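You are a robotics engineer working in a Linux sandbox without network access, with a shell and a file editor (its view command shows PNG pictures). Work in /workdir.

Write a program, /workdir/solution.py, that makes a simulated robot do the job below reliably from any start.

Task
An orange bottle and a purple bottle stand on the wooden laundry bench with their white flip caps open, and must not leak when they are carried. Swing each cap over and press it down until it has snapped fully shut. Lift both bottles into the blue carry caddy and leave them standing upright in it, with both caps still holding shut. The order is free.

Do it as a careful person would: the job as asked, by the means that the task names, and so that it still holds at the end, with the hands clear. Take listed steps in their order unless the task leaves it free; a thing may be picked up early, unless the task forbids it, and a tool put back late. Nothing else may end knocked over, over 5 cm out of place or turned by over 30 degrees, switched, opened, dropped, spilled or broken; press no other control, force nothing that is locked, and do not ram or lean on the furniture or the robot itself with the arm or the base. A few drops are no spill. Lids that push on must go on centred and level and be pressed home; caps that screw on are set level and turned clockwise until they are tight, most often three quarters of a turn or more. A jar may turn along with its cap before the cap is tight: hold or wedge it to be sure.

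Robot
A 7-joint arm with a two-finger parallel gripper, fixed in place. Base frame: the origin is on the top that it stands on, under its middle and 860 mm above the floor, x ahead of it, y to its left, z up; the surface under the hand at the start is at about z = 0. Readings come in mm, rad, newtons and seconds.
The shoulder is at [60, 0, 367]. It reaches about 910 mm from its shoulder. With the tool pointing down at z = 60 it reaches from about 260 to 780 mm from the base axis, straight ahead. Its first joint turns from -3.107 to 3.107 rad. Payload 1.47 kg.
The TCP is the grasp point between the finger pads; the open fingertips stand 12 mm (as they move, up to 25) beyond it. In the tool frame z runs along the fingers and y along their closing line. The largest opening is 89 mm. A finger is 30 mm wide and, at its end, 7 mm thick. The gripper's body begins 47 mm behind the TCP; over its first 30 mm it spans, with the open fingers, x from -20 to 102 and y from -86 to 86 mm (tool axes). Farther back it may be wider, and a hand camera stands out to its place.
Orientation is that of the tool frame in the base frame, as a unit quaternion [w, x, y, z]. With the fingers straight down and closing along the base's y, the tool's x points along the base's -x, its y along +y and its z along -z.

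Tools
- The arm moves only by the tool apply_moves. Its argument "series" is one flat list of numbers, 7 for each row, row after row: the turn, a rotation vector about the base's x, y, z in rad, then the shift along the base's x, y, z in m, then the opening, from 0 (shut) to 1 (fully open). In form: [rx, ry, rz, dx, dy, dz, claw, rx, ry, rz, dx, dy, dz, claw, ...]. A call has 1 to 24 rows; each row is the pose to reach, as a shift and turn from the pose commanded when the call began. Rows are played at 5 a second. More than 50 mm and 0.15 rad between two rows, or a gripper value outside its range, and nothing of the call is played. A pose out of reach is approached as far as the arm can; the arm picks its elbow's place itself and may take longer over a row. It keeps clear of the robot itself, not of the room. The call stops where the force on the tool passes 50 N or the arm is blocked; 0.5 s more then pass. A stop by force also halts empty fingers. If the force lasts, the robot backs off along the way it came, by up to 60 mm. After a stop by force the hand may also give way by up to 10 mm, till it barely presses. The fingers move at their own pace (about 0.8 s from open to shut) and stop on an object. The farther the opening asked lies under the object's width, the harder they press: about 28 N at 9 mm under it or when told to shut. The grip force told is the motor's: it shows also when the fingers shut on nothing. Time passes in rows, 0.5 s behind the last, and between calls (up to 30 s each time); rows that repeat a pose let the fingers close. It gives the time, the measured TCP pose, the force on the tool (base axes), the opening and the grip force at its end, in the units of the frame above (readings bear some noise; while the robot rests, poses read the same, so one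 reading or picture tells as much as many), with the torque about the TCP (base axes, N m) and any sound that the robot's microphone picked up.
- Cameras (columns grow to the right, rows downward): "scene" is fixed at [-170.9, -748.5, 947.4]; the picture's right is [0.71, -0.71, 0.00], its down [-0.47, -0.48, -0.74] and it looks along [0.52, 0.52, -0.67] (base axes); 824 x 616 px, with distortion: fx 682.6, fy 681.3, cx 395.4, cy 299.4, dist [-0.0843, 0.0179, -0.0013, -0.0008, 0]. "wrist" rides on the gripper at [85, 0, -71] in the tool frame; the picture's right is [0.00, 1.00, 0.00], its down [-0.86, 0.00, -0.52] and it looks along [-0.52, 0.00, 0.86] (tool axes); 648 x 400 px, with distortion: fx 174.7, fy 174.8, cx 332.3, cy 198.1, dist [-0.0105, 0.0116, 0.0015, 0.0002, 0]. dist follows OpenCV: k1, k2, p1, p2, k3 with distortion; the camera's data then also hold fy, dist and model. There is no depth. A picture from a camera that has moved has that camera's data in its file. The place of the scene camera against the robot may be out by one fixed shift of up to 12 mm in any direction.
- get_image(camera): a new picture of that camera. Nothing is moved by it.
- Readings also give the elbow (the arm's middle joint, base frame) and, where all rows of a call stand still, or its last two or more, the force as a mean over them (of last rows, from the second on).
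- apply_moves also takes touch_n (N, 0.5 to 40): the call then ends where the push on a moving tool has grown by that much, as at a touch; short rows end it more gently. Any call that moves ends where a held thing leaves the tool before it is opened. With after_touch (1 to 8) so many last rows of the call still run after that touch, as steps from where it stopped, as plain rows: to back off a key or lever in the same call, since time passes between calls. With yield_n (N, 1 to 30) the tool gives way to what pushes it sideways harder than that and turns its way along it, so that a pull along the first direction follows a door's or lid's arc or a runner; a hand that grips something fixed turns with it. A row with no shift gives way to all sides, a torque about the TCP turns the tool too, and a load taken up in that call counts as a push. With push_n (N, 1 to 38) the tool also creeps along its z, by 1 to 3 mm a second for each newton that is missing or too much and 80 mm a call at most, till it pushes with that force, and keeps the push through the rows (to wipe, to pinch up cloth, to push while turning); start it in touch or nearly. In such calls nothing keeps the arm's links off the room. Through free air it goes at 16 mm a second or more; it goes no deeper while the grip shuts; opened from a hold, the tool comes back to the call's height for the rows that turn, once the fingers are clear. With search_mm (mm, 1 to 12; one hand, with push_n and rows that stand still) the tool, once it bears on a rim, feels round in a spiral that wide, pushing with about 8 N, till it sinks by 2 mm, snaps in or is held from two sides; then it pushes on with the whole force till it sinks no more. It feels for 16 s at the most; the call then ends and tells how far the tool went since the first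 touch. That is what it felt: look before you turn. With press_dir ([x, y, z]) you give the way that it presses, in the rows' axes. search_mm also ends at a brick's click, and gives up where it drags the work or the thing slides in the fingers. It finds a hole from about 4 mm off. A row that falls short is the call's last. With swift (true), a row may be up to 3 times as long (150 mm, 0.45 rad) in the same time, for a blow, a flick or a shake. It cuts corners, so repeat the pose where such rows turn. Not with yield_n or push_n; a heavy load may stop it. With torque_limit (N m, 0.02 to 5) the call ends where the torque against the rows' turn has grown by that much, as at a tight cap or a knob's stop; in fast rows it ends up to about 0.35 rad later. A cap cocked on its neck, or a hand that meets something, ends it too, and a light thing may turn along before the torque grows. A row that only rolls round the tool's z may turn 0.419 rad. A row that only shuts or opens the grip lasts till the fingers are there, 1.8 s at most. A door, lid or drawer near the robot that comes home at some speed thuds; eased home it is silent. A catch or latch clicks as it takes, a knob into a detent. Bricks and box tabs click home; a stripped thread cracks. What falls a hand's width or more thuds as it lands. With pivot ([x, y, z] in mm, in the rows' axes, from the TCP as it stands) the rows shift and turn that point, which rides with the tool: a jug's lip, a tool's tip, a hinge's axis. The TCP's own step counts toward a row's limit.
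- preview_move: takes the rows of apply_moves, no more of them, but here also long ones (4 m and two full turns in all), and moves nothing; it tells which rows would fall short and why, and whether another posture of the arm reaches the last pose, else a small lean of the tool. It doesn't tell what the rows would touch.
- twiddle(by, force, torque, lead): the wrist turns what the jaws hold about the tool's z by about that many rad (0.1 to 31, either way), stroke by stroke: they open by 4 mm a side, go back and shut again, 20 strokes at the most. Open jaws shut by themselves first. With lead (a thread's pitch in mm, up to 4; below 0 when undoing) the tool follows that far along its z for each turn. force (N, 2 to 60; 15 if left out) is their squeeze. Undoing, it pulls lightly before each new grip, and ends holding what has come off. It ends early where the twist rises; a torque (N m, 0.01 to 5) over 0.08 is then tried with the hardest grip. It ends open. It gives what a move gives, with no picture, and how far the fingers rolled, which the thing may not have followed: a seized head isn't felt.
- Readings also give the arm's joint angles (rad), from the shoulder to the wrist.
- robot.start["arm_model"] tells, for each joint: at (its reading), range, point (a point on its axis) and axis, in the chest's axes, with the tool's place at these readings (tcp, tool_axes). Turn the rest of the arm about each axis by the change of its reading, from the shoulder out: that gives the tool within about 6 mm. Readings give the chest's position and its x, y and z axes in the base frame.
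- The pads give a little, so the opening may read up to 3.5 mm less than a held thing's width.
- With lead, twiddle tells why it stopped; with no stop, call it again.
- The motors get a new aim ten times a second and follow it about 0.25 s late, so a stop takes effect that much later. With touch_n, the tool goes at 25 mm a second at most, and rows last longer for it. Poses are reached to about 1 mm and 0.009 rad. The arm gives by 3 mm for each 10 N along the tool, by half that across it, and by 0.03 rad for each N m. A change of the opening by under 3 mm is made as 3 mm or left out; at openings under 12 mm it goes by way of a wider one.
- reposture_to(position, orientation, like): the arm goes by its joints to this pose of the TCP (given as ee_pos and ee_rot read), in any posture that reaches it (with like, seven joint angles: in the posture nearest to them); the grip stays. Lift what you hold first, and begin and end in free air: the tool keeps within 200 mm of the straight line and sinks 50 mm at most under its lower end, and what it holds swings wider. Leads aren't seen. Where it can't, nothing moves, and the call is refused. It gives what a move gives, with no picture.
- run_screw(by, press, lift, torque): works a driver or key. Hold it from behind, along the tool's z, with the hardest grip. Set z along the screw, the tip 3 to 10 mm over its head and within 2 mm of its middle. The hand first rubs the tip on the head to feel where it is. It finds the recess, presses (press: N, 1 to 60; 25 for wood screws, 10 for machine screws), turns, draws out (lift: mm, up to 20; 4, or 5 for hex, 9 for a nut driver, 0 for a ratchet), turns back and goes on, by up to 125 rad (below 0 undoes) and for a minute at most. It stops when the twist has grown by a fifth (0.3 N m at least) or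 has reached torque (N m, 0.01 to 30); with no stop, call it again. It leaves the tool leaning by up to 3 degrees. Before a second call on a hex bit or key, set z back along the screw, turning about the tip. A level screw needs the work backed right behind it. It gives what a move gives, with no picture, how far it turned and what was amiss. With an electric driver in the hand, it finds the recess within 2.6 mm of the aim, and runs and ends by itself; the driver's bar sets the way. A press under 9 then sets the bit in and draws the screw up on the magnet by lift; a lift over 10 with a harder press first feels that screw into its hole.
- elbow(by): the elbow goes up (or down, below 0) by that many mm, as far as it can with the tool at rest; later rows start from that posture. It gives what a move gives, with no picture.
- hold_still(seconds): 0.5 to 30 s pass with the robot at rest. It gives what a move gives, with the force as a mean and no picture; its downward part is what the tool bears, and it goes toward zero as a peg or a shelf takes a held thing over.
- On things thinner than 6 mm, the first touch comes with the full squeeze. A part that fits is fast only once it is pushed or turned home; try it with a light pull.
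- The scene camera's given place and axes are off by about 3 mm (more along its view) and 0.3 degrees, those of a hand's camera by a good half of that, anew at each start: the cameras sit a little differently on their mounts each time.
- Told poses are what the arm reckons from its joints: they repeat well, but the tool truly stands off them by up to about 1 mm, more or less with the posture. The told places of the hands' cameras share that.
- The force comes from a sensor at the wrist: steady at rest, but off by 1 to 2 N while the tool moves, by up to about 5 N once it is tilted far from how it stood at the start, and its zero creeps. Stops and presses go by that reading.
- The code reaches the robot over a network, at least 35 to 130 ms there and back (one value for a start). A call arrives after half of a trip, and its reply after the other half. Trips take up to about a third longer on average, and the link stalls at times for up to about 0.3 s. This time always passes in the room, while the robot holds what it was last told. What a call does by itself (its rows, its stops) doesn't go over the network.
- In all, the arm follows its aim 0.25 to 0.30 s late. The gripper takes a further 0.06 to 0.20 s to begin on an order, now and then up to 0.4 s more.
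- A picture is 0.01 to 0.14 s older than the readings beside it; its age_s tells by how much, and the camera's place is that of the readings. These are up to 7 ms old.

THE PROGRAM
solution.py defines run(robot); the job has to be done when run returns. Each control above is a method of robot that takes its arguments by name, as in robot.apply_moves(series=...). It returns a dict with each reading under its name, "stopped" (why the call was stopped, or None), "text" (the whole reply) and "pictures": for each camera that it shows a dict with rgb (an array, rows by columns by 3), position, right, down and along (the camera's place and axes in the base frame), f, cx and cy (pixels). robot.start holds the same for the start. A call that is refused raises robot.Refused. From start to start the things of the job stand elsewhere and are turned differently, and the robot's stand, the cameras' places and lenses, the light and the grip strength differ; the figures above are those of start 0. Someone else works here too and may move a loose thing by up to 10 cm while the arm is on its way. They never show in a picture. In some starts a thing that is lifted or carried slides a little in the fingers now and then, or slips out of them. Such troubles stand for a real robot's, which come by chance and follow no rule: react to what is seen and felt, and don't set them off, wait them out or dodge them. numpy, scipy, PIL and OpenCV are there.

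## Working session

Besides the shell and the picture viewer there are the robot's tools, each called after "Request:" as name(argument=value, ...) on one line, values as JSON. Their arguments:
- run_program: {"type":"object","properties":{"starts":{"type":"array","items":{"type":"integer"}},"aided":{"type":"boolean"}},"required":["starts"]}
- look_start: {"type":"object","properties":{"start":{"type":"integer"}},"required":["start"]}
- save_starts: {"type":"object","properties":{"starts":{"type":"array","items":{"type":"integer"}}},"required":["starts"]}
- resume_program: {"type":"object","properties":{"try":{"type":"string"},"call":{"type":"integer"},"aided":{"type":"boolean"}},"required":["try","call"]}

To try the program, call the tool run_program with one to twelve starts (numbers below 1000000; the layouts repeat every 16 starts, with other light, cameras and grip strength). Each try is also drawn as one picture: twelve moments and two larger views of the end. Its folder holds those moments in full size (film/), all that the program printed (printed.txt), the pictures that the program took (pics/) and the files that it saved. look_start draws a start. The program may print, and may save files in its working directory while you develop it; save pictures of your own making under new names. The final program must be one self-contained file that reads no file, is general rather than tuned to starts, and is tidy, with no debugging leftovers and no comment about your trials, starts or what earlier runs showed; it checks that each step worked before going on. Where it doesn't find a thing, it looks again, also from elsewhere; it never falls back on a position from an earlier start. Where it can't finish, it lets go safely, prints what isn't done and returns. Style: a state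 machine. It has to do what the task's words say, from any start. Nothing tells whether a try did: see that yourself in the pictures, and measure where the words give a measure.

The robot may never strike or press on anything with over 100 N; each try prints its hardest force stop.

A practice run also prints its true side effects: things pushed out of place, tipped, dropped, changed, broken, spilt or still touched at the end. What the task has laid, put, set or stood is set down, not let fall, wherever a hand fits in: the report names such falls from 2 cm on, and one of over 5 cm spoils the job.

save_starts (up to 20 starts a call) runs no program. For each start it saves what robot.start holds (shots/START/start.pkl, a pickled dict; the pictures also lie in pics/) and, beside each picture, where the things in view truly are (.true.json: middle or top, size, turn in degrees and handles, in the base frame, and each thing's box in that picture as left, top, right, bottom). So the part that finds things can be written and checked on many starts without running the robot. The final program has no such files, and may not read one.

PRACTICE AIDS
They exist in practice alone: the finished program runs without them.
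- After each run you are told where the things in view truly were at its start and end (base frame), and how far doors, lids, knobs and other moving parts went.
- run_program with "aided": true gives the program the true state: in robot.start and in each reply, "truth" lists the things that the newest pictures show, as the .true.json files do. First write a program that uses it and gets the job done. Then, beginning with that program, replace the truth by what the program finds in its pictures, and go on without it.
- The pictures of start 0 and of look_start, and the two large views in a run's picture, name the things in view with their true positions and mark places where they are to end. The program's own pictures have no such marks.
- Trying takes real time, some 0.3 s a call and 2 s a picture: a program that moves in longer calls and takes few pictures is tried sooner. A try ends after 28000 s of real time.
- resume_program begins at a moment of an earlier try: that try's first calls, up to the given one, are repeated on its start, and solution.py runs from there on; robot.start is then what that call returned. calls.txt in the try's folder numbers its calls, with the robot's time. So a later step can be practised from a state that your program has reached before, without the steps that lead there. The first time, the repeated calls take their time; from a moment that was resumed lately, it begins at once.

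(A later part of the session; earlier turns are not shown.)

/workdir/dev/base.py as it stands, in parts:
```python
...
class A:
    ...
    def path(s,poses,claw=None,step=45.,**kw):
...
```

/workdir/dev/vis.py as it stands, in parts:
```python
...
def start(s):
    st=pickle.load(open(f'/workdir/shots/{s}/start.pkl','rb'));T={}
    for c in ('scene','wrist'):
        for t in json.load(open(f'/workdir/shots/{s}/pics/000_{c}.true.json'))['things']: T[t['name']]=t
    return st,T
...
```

View /tmp/w.png

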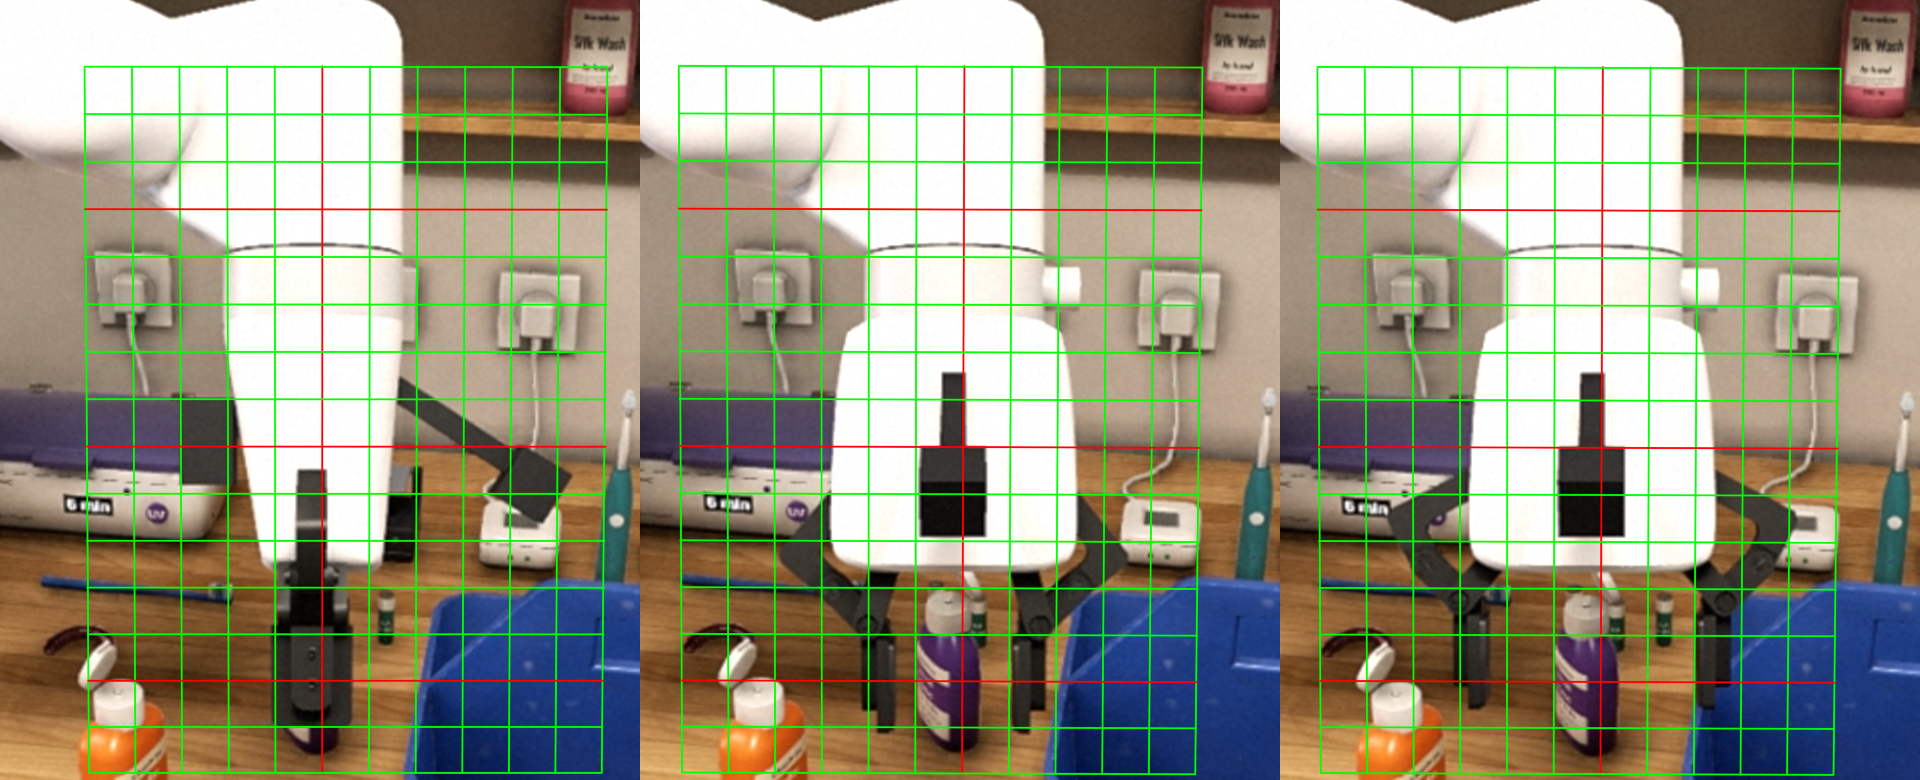

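```bash
cd /workdir; cat > dev/p0_head.py <<'E'
"""Snap the flip caps of two bottles shut and stand the bottles in the carry caddy.

Lengths are in mm and angles in rad, in the robot's base frame. A hand pose is
[x, y, z, heading, lean]: the TCP, the bearing of the hand's camera side, and how far
the fingers tilt from straight down toward that bearing. The closing line stays level.
"""
import itertools
from dataclasses import dataclass, field

import cv2
import numpy as np
from scipy.spatial.transform import Rotation

UP = np.array([0.0, 0.0, 1.0])
rad = np.radians


def wrap(angle):
    return (angle + np.pi) % (2 * np.pi) - np.pi


def bearing(angle):
    return np.array([np.cos(angle), np.sin(angle), 0.0])


def about_z(angle):
    c, s = np.cos(angle), np.sin(angle)
    return np.array([[c, -s, 0], [s, c, 0], [0, 0, 1]])


E
cat > dev/p1_shapes.py <<'E'
# ---------------------------------------------------------------- shapes of the things

CAP_RADIUS, COLLAR_HEIGHT, FLAP_THICKNESS = 17.0, 21.0, 8.0
HALF_WIDTH, HALF_DEPTH = 34.0, 20.0


def oval(a, b, z, power=2.0, count=24):
    t = np.linspace(0, 2 * np.pi, count, endpoint=False)
    c, s = np.cos(t), np.sin(t)
    return np.c_[a * np.sign(c) * abs(c) ** (2 / power), b * np.sign(s) * abs(s) ** (2 / power),
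                 np.full(count, z)]


def rounded_rectangle(a, b, radius, z):
    """Outline with half sides a and b, with points along the sides for the lens to bend."""
    t = np.linspace(0, 2 * np.pi, 20, endpoint=False) + np.pi / 20
    corners = np.c_[np.sign(np.cos(t)) * (a - radius) + radius * np.cos(t),
                    np.sign(np.sin(t)) * (b - radius) + radius * np.sin(t), np.full(20, z)]
    return np.vstack([corners, (corners + np.roll(corners, 1, 0))[::5] / 2])


def rectangle_distance(x, y, a, b, radius):
    dx, dy = abs(x) - a + radius, abs(y) - b + radius
    return corner_distance(dx, dy) - radius


def corner_distance(u, v):
    """Signed distance to the quadrant where both u and v are negative."""
    return np.hypot(np.maximum(u, 0), np.maximum(v, 0)) + np.minimum(np.maximum(u, v), 0)


@dataclass(eq=False)
class Bottle:
    """Own frame: origin under the middle, x along the broad face, the hinge on the +y side."""
    colour: str
    height: float           # top of the collar, where the flap is hinged
    profile: tuple          # (z, half width, half depth) of the body
    squareness: float
    pos: np.ndarray = None
    rot: np.ndarray = None
    flap: float = rad(70)
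    snapped: bool = False
    tries: dict = field(default_factory=dict)

    def __post_init__(self):
        self.body = np.vstack([oval(a, b, z, self.squareness) for z, a, b in self.profile])
        self.collar = np.vstack([oval(CAP_RADIUS, CAP_RADIUS, self.height - drop)
                                 for drop in (0, COLLAR_HEIGHT)])
        self.outline = np.vstack([oval(HALF_WIDTH, HALF_DEPTH, z, self.squareness, 16)
                                  for z in (0, 40, self.height - 35)])

    @property
    def upright(self):
        return self.rot[2, 2] > 0.9

    @property
    def yaw(self):
        return np.arctan2(self.rot[1, 0], self.rot[0, 0])

    @property
    def middle(self):
        return self.pos + self.rot[:, 2] * self.height / 2

    def distance(self, points):
        x, y, z = np.moveaxis((points - self.pos) @ self.rot, -1, 0)
        body = corner_distance(rectangle_distance(x, y, HALF_WIDTH, HALF_DEPTH, 12),
                               np.maximum(z - self.height + COLLAR_HEIGHT, -z))
        top = self.height + FLAP_THICKNESS + 32 * np.sin(min(self.flap, np.pi / 2))
        return np.minimum(body, corner_distance(np.hypot(x, y) - 23, np.maximum(z - top, -z)))


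def make_bottles():
    return [Bottle("orange", 132, ((0, 31, 17), (4, 34, 20), (96, 34, 20), (105, 31, 19), (111, 18, 16)), 4.0),
            Bottle("purple", 122, ((0, 28, 16), (5, 31, 18), (50, 34, 20), (80, 33, 19.5), (92, 28, 18),
                                   (101, 17, 16)), 2.3)]


class Caddy:
    """Own frame: origin under the middle, x along the divider that carries the handle."""
    RIM, FLOOR, HANDLE = 121.0, 4.0, 210.0
    TUB = np.vstack([rounded_rectangle(178, 128, 28, RIM - 2), rounded_rectangle(162, 112, 22, 0)])
    DIVIDER = np.array([[x * side, y, z] for x, z in ((174, RIM), (104, HANDLE - 4), (90, HANDLE))
                        for side in (-1, 1) for y in (-5, 5)])

    def __init__(self):
        self.pos = self.rot = None

    def local(self, points):
        return (points - self.pos) @ self.rot

    def contains(self, point):
        x, y, _ = self.local(point)
        return abs(x) < 170 and abs(y) < 120

    def distance(self, points):
        x, y, z = np.moveaxis(self.local(points), -1, 0)
        outside = rectangle_distance(x, y, 180, 130, 28)
        inset = 21 - 13 * np.clip(z / self.RIM, 0, 1)
        wall = corner_distance(np.maximum(outside, -outside - inset), z - self.RIM)
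        above = np.maximum(z - self.HANDLE, 0.68 * (z - self.HANDLE) + 0.73 * (abs(x) - 100))
        divider = corner_distance(np.maximum(abs(y) - 6, abs(x) - 178), above)
        return np.minimum(wall, divider)


E
cat > dev/p3_arm.py <<'E'
# ---------------------------------------------------------------- the arm

FULL_OPENING, SHUT_TIP = 89.0, 24.3
SHOULDER = np.array([60.0, 0.0, 367.0])
ARM_LENGTH, WRIST_BACK, WRIST_OFFSET = 648.0, 247.0, 76.0


def hand_axes(poses):
    """Tool axes, as matrix columns, of one pose or an array of poses."""
    heading, lean = poses[..., 3], poses[..., 4]
    ch, sh, cl, sl = np.cos(heading), np.sin(heading), np.cos(lean), np.sin(lean)
    return np.stack([np.stack([ch * cl, sh, ch * sl], -1), np.stack([sh * cl, -ch, sh * sl], -1),
                     np.stack([sl, 0 * sl, -cl], -1)], -2)


def carried(poses, points):
    """Where points that are given in the tool frame lie at each of the poses."""
    return points @ np.swapaxes(hand_axes(poses), -1, -2) + poses[..., None, :3]


def shifted(poses, shift):
    return poses + np.r_[shift, 0, 0]


def hand_points(opening):
    """Points over the outside of the gripper, its linkage and its camera, in the tool frame."""
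    def box(xs, ys, zs):
        return np.array(list(itertools.product(xs, ys, zs)), float)

    half = opening / 2
    tip = np.sqrt(55 ** 2 - (half - 9) ** 2) - 30
    edge = np.array([[half + 14, tip - 10], [half + 18, tip - 44], [58 + 0.3 * opening, -40 - 0.3 * opening]])
    edge = np.vstack([np.linspace(edge[0], edge[1], 3, endpoint=False), np.linspace(edge[1], edge[2], 4)])
    finger = np.vstack([box((-15, 0, 15), (half + 7,), tip - np.array([0, 14, 28, 44]))]
                       + [box((-9, 9), (y,), (z,)) for y, z in edge])
    across = np.linspace(-51, 51, 8)
    housing = [box((-depth, depth), across, (z,)) for depth, z in ((24, -47), (28, -70), (31, -95), (36, -130))]
    return np.vstack([finger, finger * [1, -1, 1], *housing, box((0,), (-51, 51), (-47, -70, -95)),
                      oval(42, 42, -165, count=10), oval(42, 42, -210, count=10),
                      box((-56, -44), (-18, 0, 18), (-83, -118)), box((60,), (0,), (-104,)),
                      box((74,), (-13, 13), (-79,)), box((95,), (-13, 0, 13), (-66,)),
                      box((107,), (-13, 13), (-87,))])


def from_shoulder(poses):
    """Radius and bearing of the TCP round the first joint, and the heading against that bearing."""
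    x, y = poses[..., 0] - SHOULDER[0], poses[..., 1] - SHOULDER[1]
    angle = np.arctan2(y, x)
    return np.hypot(x, y), angle, wrap(poses[..., 3] - angle)


def strain(poses):
    """Cost of a pose for the arm: stretched out, folded onto itself or with the wrist wound up."""
    axis = hand_axes(poses)[..., 2]
    back = poses[..., :3] - WRIST_BACK * axis - SHOULDER
    along = (back * axis).sum(-1)
    aside = np.sqrt((back ** 2).sum(-1) - along ** 2)
    spare = ARM_LENGTH - np.hypot(along, aside - WRIST_OFFSET)
    near = np.hypot(back[..., 0], back[..., 1])
    winding = abs(from_shoulder(poses)[2])
    cost = (np.maximum(45 - spare, 0) / 20) ** 2 + (np.maximum(250 - near, 0) / 40) ** 2 + (winding / 1.8) ** 4
    return np.where((spare > 3) & (winding < rad(160)), cost, np.inf)


def straight(start, end, step):
    turn = wrap(end[3] - start[3])
    change = np.r_[end[:3] - start[:3], turn, end[4] - start[4]]
    count = int(np.ceil(max(np.linalg.norm(change[:3]) / step, np.linalg.norm(change[3:]) / 0.12, 1)))
    return start + np.outer(np.arange(1, count + 1) / count, change)


def swing(start, end, step):
    """Path round the first joint that turns the hand the way the wrist allows."""
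    a, b = (np.array([*from_shoulder(pose), pose[2], pose[4]]) for pose in (start, end))
    change = b - a
    length = np.linalg.norm([change[0], max(a[0], b[0]) * change[1], change[3]])
    count = int(np.ceil(max(length / step, np.hypot(change[1] + change[2], change[4]) / 0.12, 1)))
    radius, angle, heading, z, lean = (a + np.outer(np.arange(1, count + 1) / count, change)).T
    return np.c_[SHOULDER[0] + radius * np.cos(angle), SHOULDER[1] + radius * np.sin(angle), z,
                 angle + heading, lean]


class Arm:
    """Plays paths of hand poses and keeps the newest readings."""

    def __init__(self, robot):
        self.robot = robot
        self.readings = robot.start
        self.claw = min(robot.start["opening"] / FULL_OPENING, 1.0)
        self.heard = ""

    def note(self, reply):
        self.readings = reply
        self.heard += "".join(line for line in reply["text"].splitlines() if line.startswith("heard"))
        return reply

    @property
    def pos(self):
        return np.array(self.readings["ee_pos"], float)

    @property
    def rot(self):
        return Rotation.from_quat(np.roll(self.readings["ee_rot"], -1)).as_matrix()

    @property
    def pose(self):
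        rot = self.rot
        return np.r_[self.pos, np.arctan2(rot[0, 1], -rot[1, 1]), np.arctan2(rot[2, 0], -rot[2, 2])]

    @property
    def opening(self):
        return self.readings["opening"]

    def rows(self, path):
        turns = Rotation.from_matrix(hand_axes(path) @ self.rot.T).as_rotvec()
        return np.c_[turns, (path[:, :3] - self.pos) / 1000, np.full(len(path), self.claw)].ravel().tolist()

    def reaches(self, path):
        sparse = path[np.unique(np.linspace(0, len(path) - 1, 24).round().astype(int))]
        try:
            return "fall short" not in self.robot.preview_move(series=self.rows(sparse))["text"]
        except self.robot.Refused:
            return False

    def follow(self, path, **guard):
        """True if the path was played to its end."""
        for part in np.array_split(path, -(-len(path) // 22)):
            part = np.vstack([straight(self.pose, part[0], 48), part[1:]])[:24]
            reply = self.note(self.robot.apply_moves(series=self.rows(part), **guard))
            if reply["stopped"] or np.linalg.norm(self.pos - part[-1, :3]) > 6:
                return False
        return True

    def move(self, pose, step=40, **guard):
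        return self.follow(straight(self.pose, pose, step), **guard)

    def rise(self, height, step=30):
        return self.move(shifted(self.pose, UP * height), step)

    def set_opening(self, opening):
        self.claw = min(opening / FULL_OPENING, 1.0)
        self.note(self.robot.apply_moves(series=[0, 0, 0, 0, 0, 0, self.claw] * 3))

    def unwind(self, pose):
        """Go by the joints to the posture with the elbow up and the wrist in mid range."""
        quat = np.roll(Rotation.from_matrix(hand_axes(pose)).as_quat(), 1)
        like = [float(from_shoulder(pose)[1]), 0, 0, 1.5, 0, 1.5, 0]
        self.note(self.robot.reposture_to(position=pose[:3].tolist(), orientation=quat.tolist(), like=like))

    def picture(self, camera):
        return self.note(self.robot.get_image(camera=camera))["pictures"][camera]


E
cat > dev/p4_plan.py <<'E'
# ---------------------------------------------------------------- planning

GRIP_BELOW_HINGE = 24.0
APPROACH_OPENING, GRIP_OPENING, RELEASE_OPENING = 72.0, 24.0, 52.0
CARRY_HEIGHT = Caddy.RIM + 35
LEANS = rad([0, 10, 20, 30, 40, -10, -20])


def clearance(poses, points, obstacles):
    """Least distance, for each pose, between tool-frame points and the obstacles."""
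    placed = carried(poses, points).astype(np.float32)
    return np.min([thing.distance(placed).min(-1) for thing in obstacles], axis=0)


def tightness(gap, wanted=16.0, least=2.0):
    return np.where(gap > least, (np.maximum(wanted - gap, 0) / 5) ** 2, np.inf)


def ranked(poses, cost):
    order = np.argsort(cost)
    order = order[np.isfinite(cost[order])]
    return poses[order], cost[order]


def held_points(bottle, pose):
    """The outline of a bottle in the tool frame of a hand that grips it at this pose."""
    return (bottle.outline @ bottle.rot.T + bottle.pos - pose[:3]) @ hand_axes(pose)


def viewing_poses(target, obstacles):
    """Poses from which the hand camera looks down on a point from close by."""
    poses = []
    for turn, lean, height in itertools.product(rad(np.arange(-120, 121, 30)), rad([0, 20, 35]), (235, 275)):
        heading = from_shoulder(np.r_[target, 0, 0])[1] + turn
        poses.append([*(target - bearing(heading) * 110 * np.tan(lean))[:2], height, heading, lean])
    poses = np.array(poses)
    cost = strain(poses) + tightness(clearance(poses, hand_points(FULL_OPENING), obstacles), 35, 12)
    return ranked(poses, cost + poses[:, 4] + poses[:, 2] / 100 + abs(from_shoulder(poses)[2]) / 4)[0]


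def sweep_paths(bottle, obstacles):
    """Paths on which the shut fingertips come down behind the flap and fold it over, best first."""
    front = -bottle.rot[:, 1]
    behind = min(-48.0, 38 * np.cos(bottle.flap) - 50)
    low = 27 * np.sin(max(bottle.flap, np.pi / 2))
    stations = [(behind, 65), (behind, low), (-16, 27), (-6, 25), (1, 19), (5, 14)]
    if bottle.flap < rad(25):
        stations = [(5, 65), (5, 22)]
    tips = bottle.pos + np.array([front * ahead + UP * (bottle.height + above) for ahead, above in stations])
    paths = []
    for heading, lean in itertools.product(bottle.yaw + rad(np.arange(0, 360, 15)), rad([0, 15, 30])):
        lowest_edge = hand_axes(np.r_[0, 0, 0, heading, lean]) @ [-15.0 * (lean > 0), 0, SHUT_TIP]
        paths.append(np.c_[tips - lowest_edge, np.tile([heading, lean], (len(tips), 1))])
    paths = np.array(paths)
    gap = clearance(paths, hand_points(0), obstacles).min(1)
    askew = abs(np.sin(paths[:, 0, 3] - bottle.yaw))
    return ranked(paths, strain(paths).max(1) + tightness(gap, 25) + 4 * paths[:, 0, 4] + askew)[0]


def placements(caddy, load, grip_height, lean, others):
    """Poses that stand a load on the caddy's floor, with their costs, best first."""
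    spots = np.array([[x, y * side, Caddy.FLOOR + grip_height] for x in np.arange(-120, 121, 12)
                      for y in (50, 57, 64, 71) for side in (-1, 1)]) @ caddy.rot.T + caddy.pos
    headings = np.arctan2(caddy.rot[1, 0], caddy.rot[0, 0]) + rad(np.arange(0, 360, 15))
    poses = np.array([[*spot, heading, lean] for spot in spots for heading in headings])
    cost = np.maximum(strain(poses), strain(shifted(poses, UP * CARRY_HEIGHT)))
    for points in (load, hand_points(RELEASE_OPENING)):
        poses, cost = ranked(poses, cost)
        cost = cost + tightness(clearance(poses, points, [caddy, *others]))
    return ranked(poses, cost + caddy.local(poses[:, :3]) @ caddy.local(SHOULDER * [1, 1, 0]) * -1e-5)


def grasps(bottle, caddy, others):
    """Grips across the bottle's flat faces that also suit setting it down in the caddy, best first."""
    height = bottle.height - GRIP_BELOW_HINGE
    poses, costs = [], []
    for lean in LEANS:
        pair = np.array([[*(bottle.pos + UP * height), bottle.yaw + half, lean] for half in (0, np.pi)])
        cost = np.maximum(strain(pair), strain(shifted(pair, UP * CARRY_HEIGHT))) + 2 * abs(lean)
        cost = cost + tightness(clearance(pair, hand_points(APPROACH_OPENING), [caddy, *others]))
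        if np.isfinite(cost).any():
            setting = placements(caddy, held_points(bottle, pair[0]), height, lean, others)[1]
            poses.append(pair)
            costs.append(cost + (setting[0] if len(setting) else np.inf))
    return ranked(np.vstack(poses), np.concatenate(costs))[0] if poses else []


def route(start, end, points, obstacles, least_height, step):
    """Up, across and down: the lowest such path that keeps the points clear of the obstacles."""
    for lift in range(0, 200, 15):
        ends = np.array([start, end])
        bottom = carried(ends, points)[..., 2].min(1)
        ends[:, 2] += np.maximum(least_height + lift - bottom, 0)
        across = swing(ends[0], ends[1], step)
        if clearance(across, points, obstacles).min() > 18:
            break
    return np.vstack([straight(start, ends[0], step), ends[:1], across, ends[1:], straight(ends[1], end, step)])


E
cat > /tmp/a.py <<'E'
import sys,time;sys.path.insert(0,'dev');from vis import start
exec(''.join(open(f'dev/{n}.py').read() for n in ('p0_head','p1_shapes','p3_arm','p4_plan')))
np.set_printoptions(precision=1,suppress=True,linewidth=200)
for s in range(16):
    st,T=start(s);B=make_bottles();C=Caddy()
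    for o,n in ((B[0],'collar gel bottle'),(B[1],'brush rinse bottle'),(C,'carry caddy')):
        o.pos=np.r_[T[n]['centre'][:2],0];o.rot=about_z(rad(T[n]['yaw']))
    for b in B:
        p=sweep_paths(b,[C]+[o for o in B if o is not b])[0][0];b.flap=0
    for b in B:
        t=time.time();oth=[o for o in B if o is not b]
        G=grasps(b,C,oth)
        if not len(G): print(s,b.colour,'NONE');continue
        g=G[0];load=held_points(b,g);P,c=placements(C,load,g[2],g[4],oth);p=P[0]
        print(s,b.colour,len(G),'r %.0f rel %.0f lean %.0f strain %.1f'%(from_shoulder(g)[0],np.degrees(from_shoulder(g)[2]),np.degrees(g[4]),strain(g)),'| place',C.local(p[:3]),'rel %.0f'%np.degrees(from_shoulder(p)[2]),'cost %.1f strain %.1f gaps %.0f %.0f'%(c[0],strain(p),clearance(p,load,[C]+oth),clearance(p,hand_points(52),[C]+oth)),'%.1fs'%(time.time()-t))
        b.pos=np.r_[p[:2],4];b.rot=about_z(p[3])
E
python3 /tmp/a.py
```

```text
0 orange 14 r 220 rel 41 lean -20 strain 0.0 | place [-108.  -57.  112.] rel -38 cost -0.6 strain 0.0 gaps 17 16 0.6s
0 purple 13 r 422 rel -51 lean 40 strain 0.1 | place [-96.  57. 102.] rel -79 cost -0.4 strain 0.3 gaps 17 15 0.5s
1 orange 7 r 345 rel -14 lean -20 strain 0.0 | place [108. -57. 112.] rel 51 cost -0.6 strain 0.1 gaps 17 16 0.6s
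1 purple 14 r 241 rel -39 lean -20 strain 0.0 | place [108.  57. 102.] rel -57 cost -0.6 strain 0.1 gaps 19 16 0.5s
2 orange 14 r 415 rel 82 lean -20 strain 0.4 | place [-108.  -57.  112.] rel -55 cost -0.7 strain 0.1 gaps 17 16 0.4s
2 purple 14 r 409 rel -62 lean -20 strain 0.1 | place [-108.   57.  102.] rel 54 cost -0.7 strain 0.1 gaps 19 16 0.3s
3 orange 14 r 375 rel 82 lean -20 strain 0.4 | place [-108.   57.  112.] rel 84 cost -0.4 strain 0.5 gaps 17 21 0.3s
3 purple 14 r 484 rel -66 lean -10 strain 0.2 | place [-108.  -64.  102.] rel -55 cost -0.1 strain 0.1 gaps 14 14 0.2s
4 orange 7 r 257 rel -14 lean 10 strain 0.7 | place [108. -57. 112.] rel -26 cost 0.1 strain 0.0 gaps 17 12 0.3s
4 purple 14 r 335 rel -37 lean 20 strain 0.0 | place [-108.  -64.  102.] rel 17 cost 0.2 strain 0.0 gaps 14 13 0.2s
5 orange 12 r 235 rel -89 lean 30 strain 0.6 | place [-108.  -64.  112.] rel 48 cost -0.5 strain 0.0 gaps 13 15 0.1s
5 purple 2 r 727 rel -77 lean 30 strain 3.2 | place [-108.   57.  102.] rel -52 cost 2.5 strain 0.1 gaps 22 7 0.1s
6 orange 14 r 368 rel 56 lean -20 strain 0.1 | place [-108.  -57.  112.] rel -55 cost -0.7 strain 0.1 gaps 17 16 0.4s
6 purple 7 r 237 rel -19 lean -20 strain 0.0 | place [-108.   57.  102.] rel 54 cost -0.7 strain 0.1 gaps 19 16 0.3s
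7 orange 6 r 189 rel -9 lean -20 strain 0.0 | place [-108.   57.  112.] rel 122 cost 1.5 strain 2.0 gaps 17 16 0.1s
7 purple 12 r 429 rel -60 lean 30 strain 0.1 | place [-108.  -57.  102.] rel 56 cost 2.5 strain 0.1 gaps 22 7 0.1s
8 orange 7 r 315 rel -16 lean -20 strain 0.0 | place [-108.  -57.  112.] rel -55 cost -0.7 strain 0.1 gaps 17 16 0.4s
8 purple 14 r 274 rel 41 lean -20 strain 0.0 | place [-108.   57.  102.] rel 54 cost -0.7 strain 0.1 gaps 19 16 0.3s
9 orange 14 r 213 rel 72 lean -20 strain 0.2 | place [108. -57. 112.] rel 50 cost -0.6 strain 0.1 gaps 17 16 0.5s
9 purple 14 r 346 rel -73 lean -20 strain 0.3 | place [108.  57. 102.] rel -59 cost -0.6 strain 0.1 gaps 19 16 0.4s
10 orange 7 r 201 rel 4 lean -20 strain 0.0 | place [-108.   57.  112.] rel 88 cost -0.3 strain 0.5 gaps 17 21 0.2s
10 purple 14 r 478 rel 82 lean -20 strain 0.4 | place [-96. -57. 102.] rel -97 cost 0.2 strain 0.8 gaps 18 21 0.2s
11 orange 14 r 499 rel 60 lean 30 strain 0.1 | place [-108.  -64.  112.] rel 50 cost -0.5 strain 0.1 gaps 13 15 0.2s
11 purple 13 r 552 rel -32 lean -10 strain 0.0 | place [-108.   64.  102.] rel 114 cost 1.6 strain 1.5 gaps 14 14 0.1s
12 orange 14 r 330 rel 39 lean -20 strain 0.0 | place [-108.   57.  112.] rel 84 cost -0.4 strain 0.5 gaps 17 21 0.3s
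12 purple 14 r 494 rel 45 lean -10 strain 0.0 | place [-108.  -64.  102.] rel -55 cost -0.1 strain 0.1 gaps 14 14 0.2s
13 orange 6 r 365 rel -1 lean 30 strain 0.0 | place [108. -64. 112.] rel -41 cost -0.6 strain 0.0 gaps 13 15 0.1s
13 purple 10 r 258 rel 32 lean -20 strain 0.0 | place [120.  57. 102.] rel -121 cost 5.9 strain 2.8 gaps 11 9 0.1s
14 orange 14 r 518 rel 28 lean 30 strain 0.0 | place [-108.  -64.  112.] rel 50 cost -0.5 strain 0.1 gaps 13 15 0.2s
14 purple 14 r 411 rel -23 lean -20 strain 0.0 | place [-96.  57. 102.] rel 115 cost 0.9 strain 1.5 gaps 19 16 0.1s
15 orange 7 r 203 rel 11 lean -20 strain 0.0 | place [-108.   57.  112.] rel 79 cost -0.5 strain 0.3 gaps 16 20 0.3s
15 purple 14 r 471 rel 77 lean -20 strain 0.3 | place [-96. -57. 102.] rel -91 cost -0.0 strain 0.6 gaps 18 21 0.2s
```

```bash
cd /workdir; cat > dev/stub_job.py <<'E'
import pickle, json
LOG=[];TRUTH={}
NAMES={'orange':'collar gel','purple':'brush rinse'}
class Job:
    def __init__(self, robot):
        self.robot=robot; self.arm=Arm(robot); self.bottles=make_bottles(); self.caddy=Caddy(); self.bottle=None
        self.upd(robot.start)
    def upd(self,o):
        for t in o['truth']: TRUTH[t['name']]=t
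    def look(self,tag,cam='wrist'):
        pic=self.arm.picture(cam); self.upd(self.arm.readings)
        LOG.append(dict(tag=tag,who=self.bottle and self.bottle.colour,cam=cam,pic=pic,p=self.arm.pos,R=self.arm.rot,opening=self.arm.opening,truth=json.loads(json.dumps(TRUTH))))
        for o,n in [(b,NAMES[b.colour]+' bottle') for b in self.bottles]+[(self.caddy,'carry caddy')]:
            t=TRUTH[n];new=np.r_[t['centre'][:2],t['foot_top_z'][0]]
            if o.pos is not None and np.linalg.norm(new-o.pos)>4: self.say('moved',n,o.pos,t)
            o.pos=new;o.rot=about_z(rad(t['yaw']))
            if o is not self.caddy: o.flap=rad(TRUTH[NAMES[o.colour]+' flip cap']['now']);o.tilt=t['tilt']
    def say(self,*a): print('%.1f'%self.arm.readings['t'],*a)
    def others(self): return [b for b in self.bottles if b is not self.bottle]
    def things(self): return [self.caddy,*self.bottles]
    def travel(self,poses,load=None,tail=lambda p:[]):
        arm=self.arm;pts=hand_points(arm.claw*FULL_OPENING)
        for k,pose in enumerate(poses[:12]):
            if load is None: path=route(arm.pose,pose,pts,self.things(),190,45)
            else: path=route(arm.pose,pose,np.vstack([pts,load]),[self.caddy,*self.others()],CARRY_HEIGHT,30)
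            if arm.reaches(np.vstack([path,*tail(k)])):
                ok=arm.follow(path)
                if k or not ok: self.say('travel',k,ok,arm.readings['text'][-300:] if not ok else '')
                return k if ok else None
        self.say('no reach')
    def run(self):
        arm=self.arm;self.look('start','scene')
        a=from_shoulder(np.r_[self.caddy.pos,0,0])[1]
        home=np.r_[(SHOULDER+bearing(a)*380)[:2],340,a,0]
        arm.move(np.r_[home[:3],arm.pose[3:]]);arm.unwind(home);self.look('home');self.look('home','scene')
        for b in self.bottles:
            self.bottle=b;arm.claw=1
            self.travel(viewing_poses(b.pos,self.things()));self.look('view')
            arm.claw=0
            for _ in range(3):
                paths=sweep_paths(b,[self.caddy,*self.others()]);was=b.pos.copy()
                k=self.travel(paths[:,0],tail=lambda k:[paths[k]])
                self.look('presweep')
                if np.linalg.norm(was-b.pos)<4: break
            P=paths[k];arm.heard=''
            arm.move(P[1],15)
            ok=arm.follow(np.vstack([straight(p,q,5) for p,q in zip(P[1:],P[2:])]),touch_n=6)
            h0=arm.heard
            arm.move(shifted(P[-1],-UP*20),2.5,touch_n=22)
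            self.say('press',ok,h0,'|',arm.heard,'height',round(arm.pos[2]-P[-1][2]+14,1),np.degrees(P[0,3:]).round())
            arm.rise(60);self.look('postpress');self.say('flap',np.degrees(b.flap))
        for b in self.bottles:
            self.bottle=b;arm.claw=APPROACH_OPENING/FULL_OPENING
            for _ in range(3):
                G=grasps(b,self.caddy,self.others());was=b.pos.copy()
                k=self.travel(shifted(G,UP*75),tail=lambda k:[G[k]])
                self.look('pregrasp')
                if np.linalg.norm(was-b.pos)<4: break
            g=G[k];ok=arm.move(g,10,touch_n=5);f0=arm.readings['contact_force']
            arm.set_opening(GRIP_OPENING);self.say('grip',ok,arm.opening,arm.readings['grip_force'],f0,arm.readings['contact_force'],np.degrees(g[4]).round())
            self.look('gripped')
            load=held_points(b,g)
            ok=arm.rise(40);self.say('lift',ok,arm.opening,arm.readings['contact_force'],arm.readings['stopped']);self.look('lifted')
            for _ in range(3):
                P,c=placements(self.caddy,load,g[2],g[4],self.others());was=self.caddy.pos.copy()
                k=self.travel(shifted(P,UP*(CARRY_HEIGHT-4)),load,tail=lambda k:[P[k]])
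                self.look('over');self.say('over',arm.opening,arm.readings['contact_force'])
                if k is None or np.linalg.norm(was-self.caddy.pos)<4: break
            if k is None or arm.opening<30:
                self.say('LOST',arm.heard);self.look('lost','scene');continue
            arm.move(shifted(P[k],-UP*12),8,touch_n=4)
            self.say('down',round(arm.pos[2]-P[k][2],1),arm.readings['contact_force'],arm.opening,arm.readings['stopped'][:60] if arm.readings['stopped'] else None)
            self.look('down')
            arm.set_opening(RELEASE_OPENING);arm.rise(140);self.look('released')
        self.look('end','scene')
def run(robot):
    np.set_printoptions(precision=1,suppress=True,linewidth=200)
    try: Job(robot).run()
    finally: pickle.dump(LOG,open('log.pkl','wb'))
E
cat dev/p0_head.py dev/p1_shapes.py dev/p3_arm.py dev/p4_plan.py dev/stub_job.py > solution.py
```

```text
(no output)
```

Request:
run_program(starts=[0,5,7,10], aided=true)

```text
start 0: the program crashed; ended at 0 s after 1 calls; force stops 0; side effects: none; picture: runs/004_start0/film.png
truly, at the start (base frame, mm): collar gel flip cap middle [170.0, -202.0, 149.0], turned to 70.0 degrees (shut 0.0, open 150.0); brush rinse flip cap middle [309.0, -326.0, 139.0], turned to 70.0 degrees (shut 0.0, open 150.0); collar gel bottle middle [175.0, -187.0, 66.0], turned 163.0 degrees; carry caddy middle [498.0, -508.0, 105.0], turned -35.0 degrees; brush rinse bottle middle [324.0, -329.0, 61.0], turned 78.0 degrees; guard tabs jar middle [658.0, 177.0, 418.0], turned -35.0 degrees; wall cupboard left cupboard right door middle [363.0, 119.0, 921.0], turned to 0.0 degrees (shut 0.0, open 92.0)
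truly, at the end (base frame, mm): collar gel flip cap middle [170.0, -202.0, 149.0], turned to 70.0 degrees (shut 0.0, open 150.0); brush rinse flip cap middle [309.0, -326.0, 139.0], turned to 70.0 degrees (shut 0.0, open 150.0); collar gel bottle middle [175.0, -187.0, 66.0], turned 163.0 degrees; carry caddy middle [498.0, -508.0, 105.0], turned -35.0 degrees; brush rinse bottle middle [324.0, -329.0, 61.0], turned 78.0 degrees; guard tabs jar middle [658.0, 177.0, 418.0], turned -35.0 degrees; wall cupboard left cupboard right door middle [363.0, 119.0, 921.0], turned to 0.0 degrees (shut 0.0, open 92.0)
truly, parts that move: collar gel flip cap turns from 0 (shut) to 150 (open) degrees: 70 at the start, 70 to 70 on the way, 70 at the end; brush rinse flip cap turns from 0 (shut) to 150 (open) degrees: 70 at the start, 70 to 70 on the way, 70 at the end; wall cupboard left cupboard right door turns from 0 (shut) to 92 (open) degrees: 0 at the start, 0 to 0 on the way, 0 at the end
Traceback (most recent call last):
  File "solution.py", line 464, in run
    try: Job(robot).run()
         ~~~~~~~~~~~~~~^^
  File "solution.py", line 418, in run
    arm=self.arm;self.look('start','scene')
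                 ~~~~~~~~~^^^^^^^^^^^^^^^^^
  File "solution.py", line 398, in look
    LOG.append(dict(tag=tag,who=self.bottle and self.bottle.colour,cam=cam,pic=pic,p=self.arm.pos,R=self.arm.rot,opening=self.arm.opening,truth=json.loads(json.dumps(TRUTH))))
                                                                                     ^^^^^^^^^^^^
  File "solution.py", line 233, in pos
    return np.array(self.readings["ee_pos"], float)
                    ~~~~~~~~~~~~~^^^^^^^^^^
KeyError: 'ee_pos'

start 5: the program crashed; ended at 0 s after 1 calls; force stops 0; side effects: none; picture: runs/004_start5/film.png
truly, at the start (base frame, mm): collar gel flip cap middle [259.0, 92.0, 149.0], turned to 70.0 degrees (shut 0.0, open 150.0); brush rinse flip cap middle [760.0, 247.0, 139.0], turned to 70.0 degrees (shut 0.0, open 150.0); collar gel bottle middle [273.0, 99.0, 66.0], turned 116.0 degrees; carry caddy middle [884.0, 32.0, 105.0], turned 0.0 degrees; brush rinse bottle middle [747.0, 239.0, 61.0], turned -58.0 degrees
truly, at the end (base frame, mm): collar gel flip cap middle [259.0, 92.0, 149.0], turned to 70.0 degrees (shut 0.0, open 150.0); brush rinse flip cap middle [760.0, 247.0, 139.0], turned to 70.0 degrees (shut 0.0, open 150.0); collar gel bottle middle [273.0, 99.0, 66.0], turned 116.0 degrees; carry caddy middle [884.0, 32.0, 105.0], turned 0.0 degrees; brush rinse bottle middle [747.0, 239.0, 61.0], turned -58.0 degrees
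truly, parts that move: collar gel flip cap turns from 0 (shut) to 150 (open) degrees: 70 at the start, 70 to 70 on the way, 70 at the end; brush rinse flip cap turns from 0 (shut) to 150 (open) degrees: 70 at the start, 70 to 70 on the way, 70 at the end
Traceback (most recent call last):
  File "solution.py", line 464, in run
    try: Job(robot).run()
         ~~~~~~~~~~~~~~^^
  File "solution.py", line 418, in run
    arm=self.arm;self.look('start','scene')
                 ~~~~~~~~~^^^^^^^^^^^^^^^^^
  File "solution.py", line 398, in look
    LOG.append(dict(tag=tag,who=self.bottle and self.bottle.colour,cam=cam,pic=pic,p=self.arm.pos,R=self.arm.rot,opening=self.arm.opening,truth=json.loads(json.dumps(TRUTH))))
                                                                                     ^^^^^^^^^^^^
  File "solution.py", line 233, in pos
    return np.array(self.readings["ee_pos"], float)
                    ~~~~~~~~~~~~~^^^^^^^^^^
KeyError: 'ee_pos'

start 7: the program crashed; ended at 0 s after 1 calls; force stops 0; side effects: none; picture: runs/004_start7/film.png
truly, at the start (base frame, mm): collar gel flip cap middle [229.0, 92.0, 149.0], turned to 70.0 degrees (shut 0.0, open 150.0); brush rinse flip cap middle [502.0, 9.0, 139.0], turned to 70.0 degrees (shut 0.0, open 150.0); collar gel bottle middle [233.0, 77.0, 66.0], turned 15.0 degrees; carry caddy middle [891.0, -40.0, 105.0], turned 3.0 degrees; brush rinse bottle middle [489.0, 1.0, 61.0], turned -60.0 degrees
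truly, at the end (base frame, mm): collar gel flip cap middle [229.0, 92.0, 149.0], turned to 70.0 degrees (shut 0.0, open 150.0); brush rinse flip cap middle [502.0, 9.0, 139.0], turned to 70.0 degrees (shut 0.0, open 150.0); collar gel bottle middle [233.0, 77.0, 66.0], turned 15.0 degrees; carry caddy middle [891.0, -40.0, 105.0], turned 3.0 degrees; brush rinse bottle middle [489.0, 1.0, 61.0], turned -60.0 degrees
truly, parts that move: collar gel flip cap turns from 0 (shut) to 150 (open) degrees: 70 at the start, 70 to 70 on the way, 70 at the end; brush rinse flip cap turns from 0 (shut) to 150 (open) degrees: 70 at the start, 70 to 70 on the way, 70 at the end
Traceback (most recent call last):
  File "solution.py", line 464, in run
    try: Job(robot).run()
         ~~~~~~~~~~~~~~^^
  File "solution.py", line 418, in run
    arm=self.arm;self.look('start','scene')
                 ~~~~~~~~~^^^^^^^^^^^^^^^^^
  File "solution.py", line 398, in look
    LOG.append(dict(tag=tag,who=self.bottle and self.bottle.colour,cam=cam,pic=pic,p=self.arm.pos,R=self.arm.rot,opening=self.arm.opening,truth=json.loads(json.dumps(TRUTH))))
                                                                                     ^^^^^^^^^^^^
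  File "solution.py", line 233, in pos
    return np.array(self.readings["ee_pos"], float)
                    ~~~~~~~~~~~~~^^^^^^^^^^
KeyError: 'ee_pos'

start 10: the program crashed; ended at 0 s after 1 calls; force stops 0; side effects: none; picture: runs/004_start10/film.png
truly, at the start (base frame, mm): collar gel flip cap middle [105.0, -198.0, 149.0], turned to 70.0 degrees (shut 0.0, open 150.0); brush rinse flip cap middle [265.0, -415.0, 139.0], turned to 70.0 degrees (shut 0.0, open 150.0); collar gel bottle middle [119.0, -192.0, 66.0], turned 111.0 degrees; carry caddy middle [577.0, -569.0, 105.0], turned -45.0 degrees; brush rinse bottle middle [270.0, -429.0, 61.0], turned 18.0 degrees
truly, at the end (base frame, mm): collar gel flip cap middle [105.0, -198.0, 149.0], turned to 70.0 degrees (shut 0.0, open 150.0); brush rinse flip cap middle [265.0, -415.0, 139.0], turned to 70.0 degrees (shut 0.0, open 150.0); collar gel bottle middle [119.0, -192.0, 66.0], turned 111.0 degrees; carry caddy middle [577.0, -569.0, 105.0], turned -45.0 degrees; brush rinse bottle middle [270.0, -429.0, 61.0], turned 18.0 degrees
truly, parts that move: collar gel flip cap turns from 0 (shut) to 150 (open) degrees: 70 at the start, 70 to 70 on the way, 70 at the end; brush rinse flip cap turns from 0 (shut) to 150 (open) degrees: 70 at the start, 70 to 70 on the way, 70 at the end
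Traceback (most recent call last):
  File "solution.py", line 464, in run
    try: Job(robot).run()
         ~~~~~~~~~~~~~~^^
  File "solution.py", line 418, in run
    arm=self.arm;self.look('start','scene')
                 ~~~~~~~~~^^^^^^^^^^^^^^^^^
  File "solution.py", line 398, in look
    LOG.append(dict(tag=tag,who=self.bottle and self.bottle.colour,cam=cam,pic=pic,p=self.arm.pos,R=self.arm.rot,opening=self.arm.opening,truth=json.loads(json.dumps(TRUTH))))
                                                                                     ^^^^^^^^^^^^
  File "solution.py", line 233, in pos
    return np.array(self.readings["ee_pos"], float)
                    ~~~~~~~~~~~~~^^^^^^^^^^
KeyError: 'ee_pos'
```

```bash
cd /workdir; sed -i 's/return self.note(self.robot.get_image(camera=camera))\["pictures"\]\[camera\]/return self.robot.get_image(camera=camera)["pictures"][camera]/' dev/p3_arm.py
sed -i "s/pic=self.arm.picture(cam); self.upd(self.arm.readings)/o=self.robot.get_image(camera=cam);pic=o['pictures'][cam];self.upd(o)/" dev/stub_job.py
cat dev/p0_head.py dev/p1_shapes.py dev/p3_arm.py dev/p4_plan.py dev/stub_job.py > solution.py
```

```text
(no output)
```

Request:
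run_program(starts=[5,10], aided=true)

```text
start 5: the program ran to its end; ended at 71 s after 59 calls; force stops 0; side effects: collar gel tipped; picture: runs/005_start5/film.png
truly, at the start (base frame, mm): collar gel flip cap middle [259.0, 92.0, 149.0], turned to 70.0 degrees (shut 0.0, open 150.0); brush rinse flip cap middle [760.0, 247.0, 139.0], turned to 70.0 degrees (shut 0.0, open 150.0); collar gel bottle middle [273.0, 99.0, 66.0], turned 116.0 degrees; carry caddy middle [884.0, 32.0, 105.0], turned 0.0 degrees; brush rinse bottle middle [747.0, 239.0, 61.0], turned -58.0 degrees
truly, at the end (base frame, mm): collar gel flip cap middle [310.0, 355.0, 20.0], turned to -0.0 degrees (shut 0.0, open 150.0); brush rinse flip cap middle [770.0, 81.0, 130.0], turned to 0.1 degrees (shut 0.0, open 150.0); collar gel bottle middle [315.0, 285.0, 20.0], turned -176.0 degrees; carry caddy middle [884.0, 32.0, 105.0], turned 0.0 degrees; brush rinse bottle middle [770.0, 81.0, 65.0], turned -37.0 degrees; electric toothbrush head middle [875.0, 326.0, 205.0], turned to -0.0 degrees (shut 0.0, open 360.0); rechargeable battery middle [680.0, 230.0, 25.0], turned 0.0 degrees; electric toothbrush button middle [875.0, 321.0, 90.0], slid to -0.0 (shut 0.0, open 3.0); rechargeable battery middle [640.0, 215.0, 25.0], turned 0.0 degrees; electric toothbrush middle [875.0, 335.0, 105.0], turned 0.0 degrees; rechargeable battery middle [600.0, 230.0, 25.0], turned 0.0 degrees; bobbin middle [980.0, 200.0, 6.0], turned 0.0 degrees; bobbin middle [970.0, 270.0, 6.0], turned 0.0 degrees; thread reel middle [1050.0, 200.0, 22.0], turned 0.0 degrees; toothbrush charger middle [790.0, 400.0, 21.0], turned 0.0 degrees; battery charger contact lid middle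 [620.0, 405.0, 70.0], turned to -0.0 degrees (shut 0.0, open 160.0)
truly, parts that move: collar gel flip cap turns from 0 (shut) to 150 (open) degrees: 70 at the start, 0 to 70 on the way, -0 at the end; brush rinse flip cap turns from 0 (shut) to 150 (open) degrees: 70 at the start, -0 to 70 on the way, 0.1 at the end; ultrasonic cleaner start button slides from 0 (shut) to 3 (open) mm: -0 at the start, -0 to -0 on the way, -0 at the end; ultraviolet steriliser start button slides from 0 (shut) to 3 (open) mm: -0 at the start, -0 to -0 on the way, -0 at the end; ultraviolet steriliser lid turns from 0 (shut) to 100 (open) degrees: -0 at the start, -0 to -0 on the way, -0 at the end; ultrasonic cleaner lid turns from 0 (shut) to 100 (open) degrees: -0 at the start, -0 to -0 on the way, -0 at the end; laundry bench left top drawer slides from 0 (shut) to 390 (open) mm: 0 at the start, 0 to 0 on the way, 0 at the end; electric toothbrush head turns from 0 (shut) to 360 (open) degrees: -0 at the start, -0 to -0 on the way, -0 at the end
18.4 press True heard: click | heard: click height 7.4 [311.   0.]
19.4 flap -0.0
33.1 press True  | heard: click height 7.2 [-13.  30.]
34.2 flap -0.0
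44.2 grip True 40.0 27.9 [1.3, 0.6, 1.4] [1.3, 0.6, 1.6] 30.0
45.2 lift True 40.0 [1.2, 0.8, -0.8] None
45.2 moved collar gel bottle [274.  99.   0.] {'name': 'collar gel bottle', 'centre': [273.0, 99.0, 106.0], 'size': [68.0, 40.0, 132.0], 'yaw': 116.0, 'tilt': 0, 'foot_top_z': [40.0, 172.0]}
47.0 travel 0 False 396, 2.264]
elbow: [-5.1, -138.0, 622.9]
joints allow a turn about the tool's z of: [1.396, -6.283]
chest position: [0.1, 0.0, 367.0]
chest axes: [[1.0, 0.0, 0.0], [0.0, 1.0, 0.0], [0.0, 0.0, 1.0]]
heard: thud
stopped in row 6: the held thing left the tool; the commanded pose is now the measured one
47.0 moved collar gel bottle [273.  99.  40.] {'name': 'collar gel bottle', 'centre': [315.0, 285.0, 20.0], 'size': [68.0, 40.0, 132.0], 'yaw': -176.0, 'tilt': 90, 'foot_top_z': [-2.0, 43.0]}
47.0 over 23.6 [1.3, 0.6, 0.9]
47.0 LOST heard: clickheard: thud
58.3 grip True 39.6 27.8 [1.0, 0.7, 1.3] [0.8, 0.3, 1.7] 30.0
59.5 lift True 39.6 [1.6, 0.6, -0.7] None
59.5 moved brush rinse bottle [748. 239.   0.] {'name': 'brush rinse bottle', 'centre': [748.0, 239.0, 101.0], 'size': [68.0, 40.0, 122.0], 'yaw': -58.0, 'tilt': 0, 'foot_top_z': [40.0, 162.0]}
62.9 travel 3 True 
62.9 moved brush rinse bottle [748. 239.  40.] {'name': 'brush rinse bottle', 'centre': [776.0, 89.0, 216.0], 'size': [68.0, 40.0, 122.0], 'yaw': -44.0, 'tilt': 0, 'foot_top_z': [155.0, 277.0]}
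62.9 over 39.6 [1.2, 0.5, -1.0]
67.9 down 51.5 [1.4, 0.8, 1.5] 33.6 stopped in row 14: the force on the tool changed by as much 
67.9 moved brush rinse bottle [776.  89. 155.] {'name': 'brush rinse bottle', 'centre': [773.0, 85.0, 66.0], 'size': [68.0, 40.0, 122.0], 'yaw': -38.0, 'tilt': 5, 'foot_top_z': [3.0, 129.0]}
71.1 moved brush rinse bottle [773.  85.   3.] {'name': 'brush rinse bottle', 'centre': [770.0, 81.0, 65.0], 'size': [68.0, 40.0, 122.0], 'yaw': -37.0, 'tilt': 0, 'foot_top_z': [4.0, 126.0]}

start 10: the program ran to its end; ended at 92 s after 62 calls; force stops 0; side effects: none; picture: runs/005_start10/film.png
truly, at the start (base frame, mm): collar gel flip cap middle [105.0, -198.0, 149.0], turned to 70.0 degrees (shut 0.0, open 150.0); brush rinse flip cap middle [265.0, -415.0, 139.0], turned to 70.0 degrees (shut 0.0, open 150.0); collar gel bottle middle [119.0, -192.0, 66.0], turned 111.0 degrees; carry caddy middle [577.0, -569.0, 105.0], turned -45.0 degrees; brush rinse bottle middle [270.0, -429.0, 61.0], turned 18.0 degrees
truly, at the end (base frame, mm): brush rinse flip cap middle [468.0, -542.0, 130.0], turned to -0.0 degrees (shut 0.0, open 150.0); collar gel bottle middle [541.0, -452.0, 70.0], turned -135.0 degrees; carry caddy middle [577.0, -569.0, 105.0], turned -45.0 degrees; brush rinse bottle middle [468.0, -542.0, 65.0], turned -151.0 degrees; rechargeable battery middle [573.0, -247.0, 25.0], turned -45.0 degrees; electric toothbrush head middle [778.0, -318.0, 205.0], turned to -0.0 degrees (shut 0.0, open 360.0); rechargeable battery middle [534.0, -230.0, 25.0], turned -45.0 degrees; thread reel middle [813.0, -530.0, 22.0], turned -45.0 degrees; rechargeable battery middle [516.0, -191.0, 25.0], turned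 -45.0 degrees; electric toothbrush middle [785.0, -311.0, 105.0], turned -45.0 degrees
truly, parts that move: collar gel flip cap turns from 0 (shut) to 150 (open) degrees: 70 at the start, 0 to 70 on the way, -0 at the end; brush rinse flip cap turns from 0 (shut) to 150 (open) degrees: 70 at the start, 0 to 70 on the way, -0 at the end; laundry bench left top drawer slides from 0 (shut) to 390 (open) mm: 0 at the start, 0 to 0 on the way, 0 at the end; ultraviolet steriliser start button slides from 0 (shut) to 3 (open) mm: -0 at the start, -0 to -0 on the way, -0 at the end; laundry bench middle top drawer slides from 0 (shut) to 390 (open) mm: 0 at the start, 0 to 0 on the way, 0 at the end; electric toothbrush head turns from 0 (shut) to 360 (open) degrees: -0 at the start, -0 to -0 on the way, -0 at the end; battery charger contact lid turns from 0 (shut) to 160 (open) degrees: -0 at the start, -0 to -0 on the way, -0 at the end
17.1 press True heard: click | heard: click height 8.3 [291.   0.]
18.1 flap -0.0
33.1 press True heard: click | heard: click height 8.2 [18.  0.]
34.1 flap -0.0
43.9 grip True 40.0 25.8 [0.0, 0.0, -0.1] [-0.3, 0.1, 0.2] -20.0
45.1 lift True 40.0 [0.0, -0.4, -2.6] None
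45.1 moved collar gel bottle [ 119. -192.    0.] {'name': 'collar gel bottle', 'centre': [120.0, -192.0, 106.0], 'size': [68.0, 40.0, 132.0], 'yaw': 111.0, 'tilt': 0, 'foot_top_z': [40.0, 173.0]}
53.1 moved collar gel bottle [ 120. -192.   40.] {'name': 'collar gel bottle', 'centre': [540.0, -452.0, 222.0], 'size': [68.0, 40.0, 132.0], 'yaw': -135.0, 'tilt': 0, 'foot_top_z': [156.0, 288.0]}
53.1 over 40.0 [0.2, 0.3, -2.8]
60.3 down -0.5 [0.3, 0.1, -1.9] 40.0 stopped in row 21: the force on the tool changed by as much 
60.3 moved collar gel bottle [ 540. -452.  156.] {'name': 'collar gel bottle', 'centre': [542.0, -452.0, 70.0], 'size': [68.0, 40.0, 132.0], 'yaw': -135.0, 'tilt': 0, 'foot_top_z': [4.0, 136.0]}
72.2 grip True 40.0 26.1 [0.2, -0.1, 0.0] [0.2, -0.5, 0.5] -20.0
73.2 lift True 40.0 [0.0, 0.1, -2.2] None
73.2 moved brush rinse bottle [ 269. -429.    0.] {'name': 'brush rinse bottle', 'centre': [268.0, -428.0, 100.0], 'size': [68.0, 40.0, 122.0], 'yaw': 18.0, 'tilt': 0, 'foot_top_z': [39.0, 161.0]}
81.1 moved brush rinse bottle [ 268. -428.   39.] {'name': 'brush rinse bottle', 'centre': [467.0, -541.0, 217.0], 'size': [68.0, 40.0, 122.0], 'yaw': -151.0, 'tilt': 0, 'foot_top_z': [156.0, 278.0]}
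81.1 over 40.0 [0.2, 0.1, -2.0]
88.2 down -0.1 [0.2, 0.3, -1.8] 40.0 stopped in row 21: the force on the tool changed by as much 
88.2 moved brush rinse bottle [ 467. -541.  156.] {'name': 'brush rinse bottle', 'centre': [468.0, -542.0, 65.0], 'size': [68.0, 40.0, 122.0], 'yaw': -151.0, 'tilt': 0, 'foot_top_z': [4.0, 126.0]}
```

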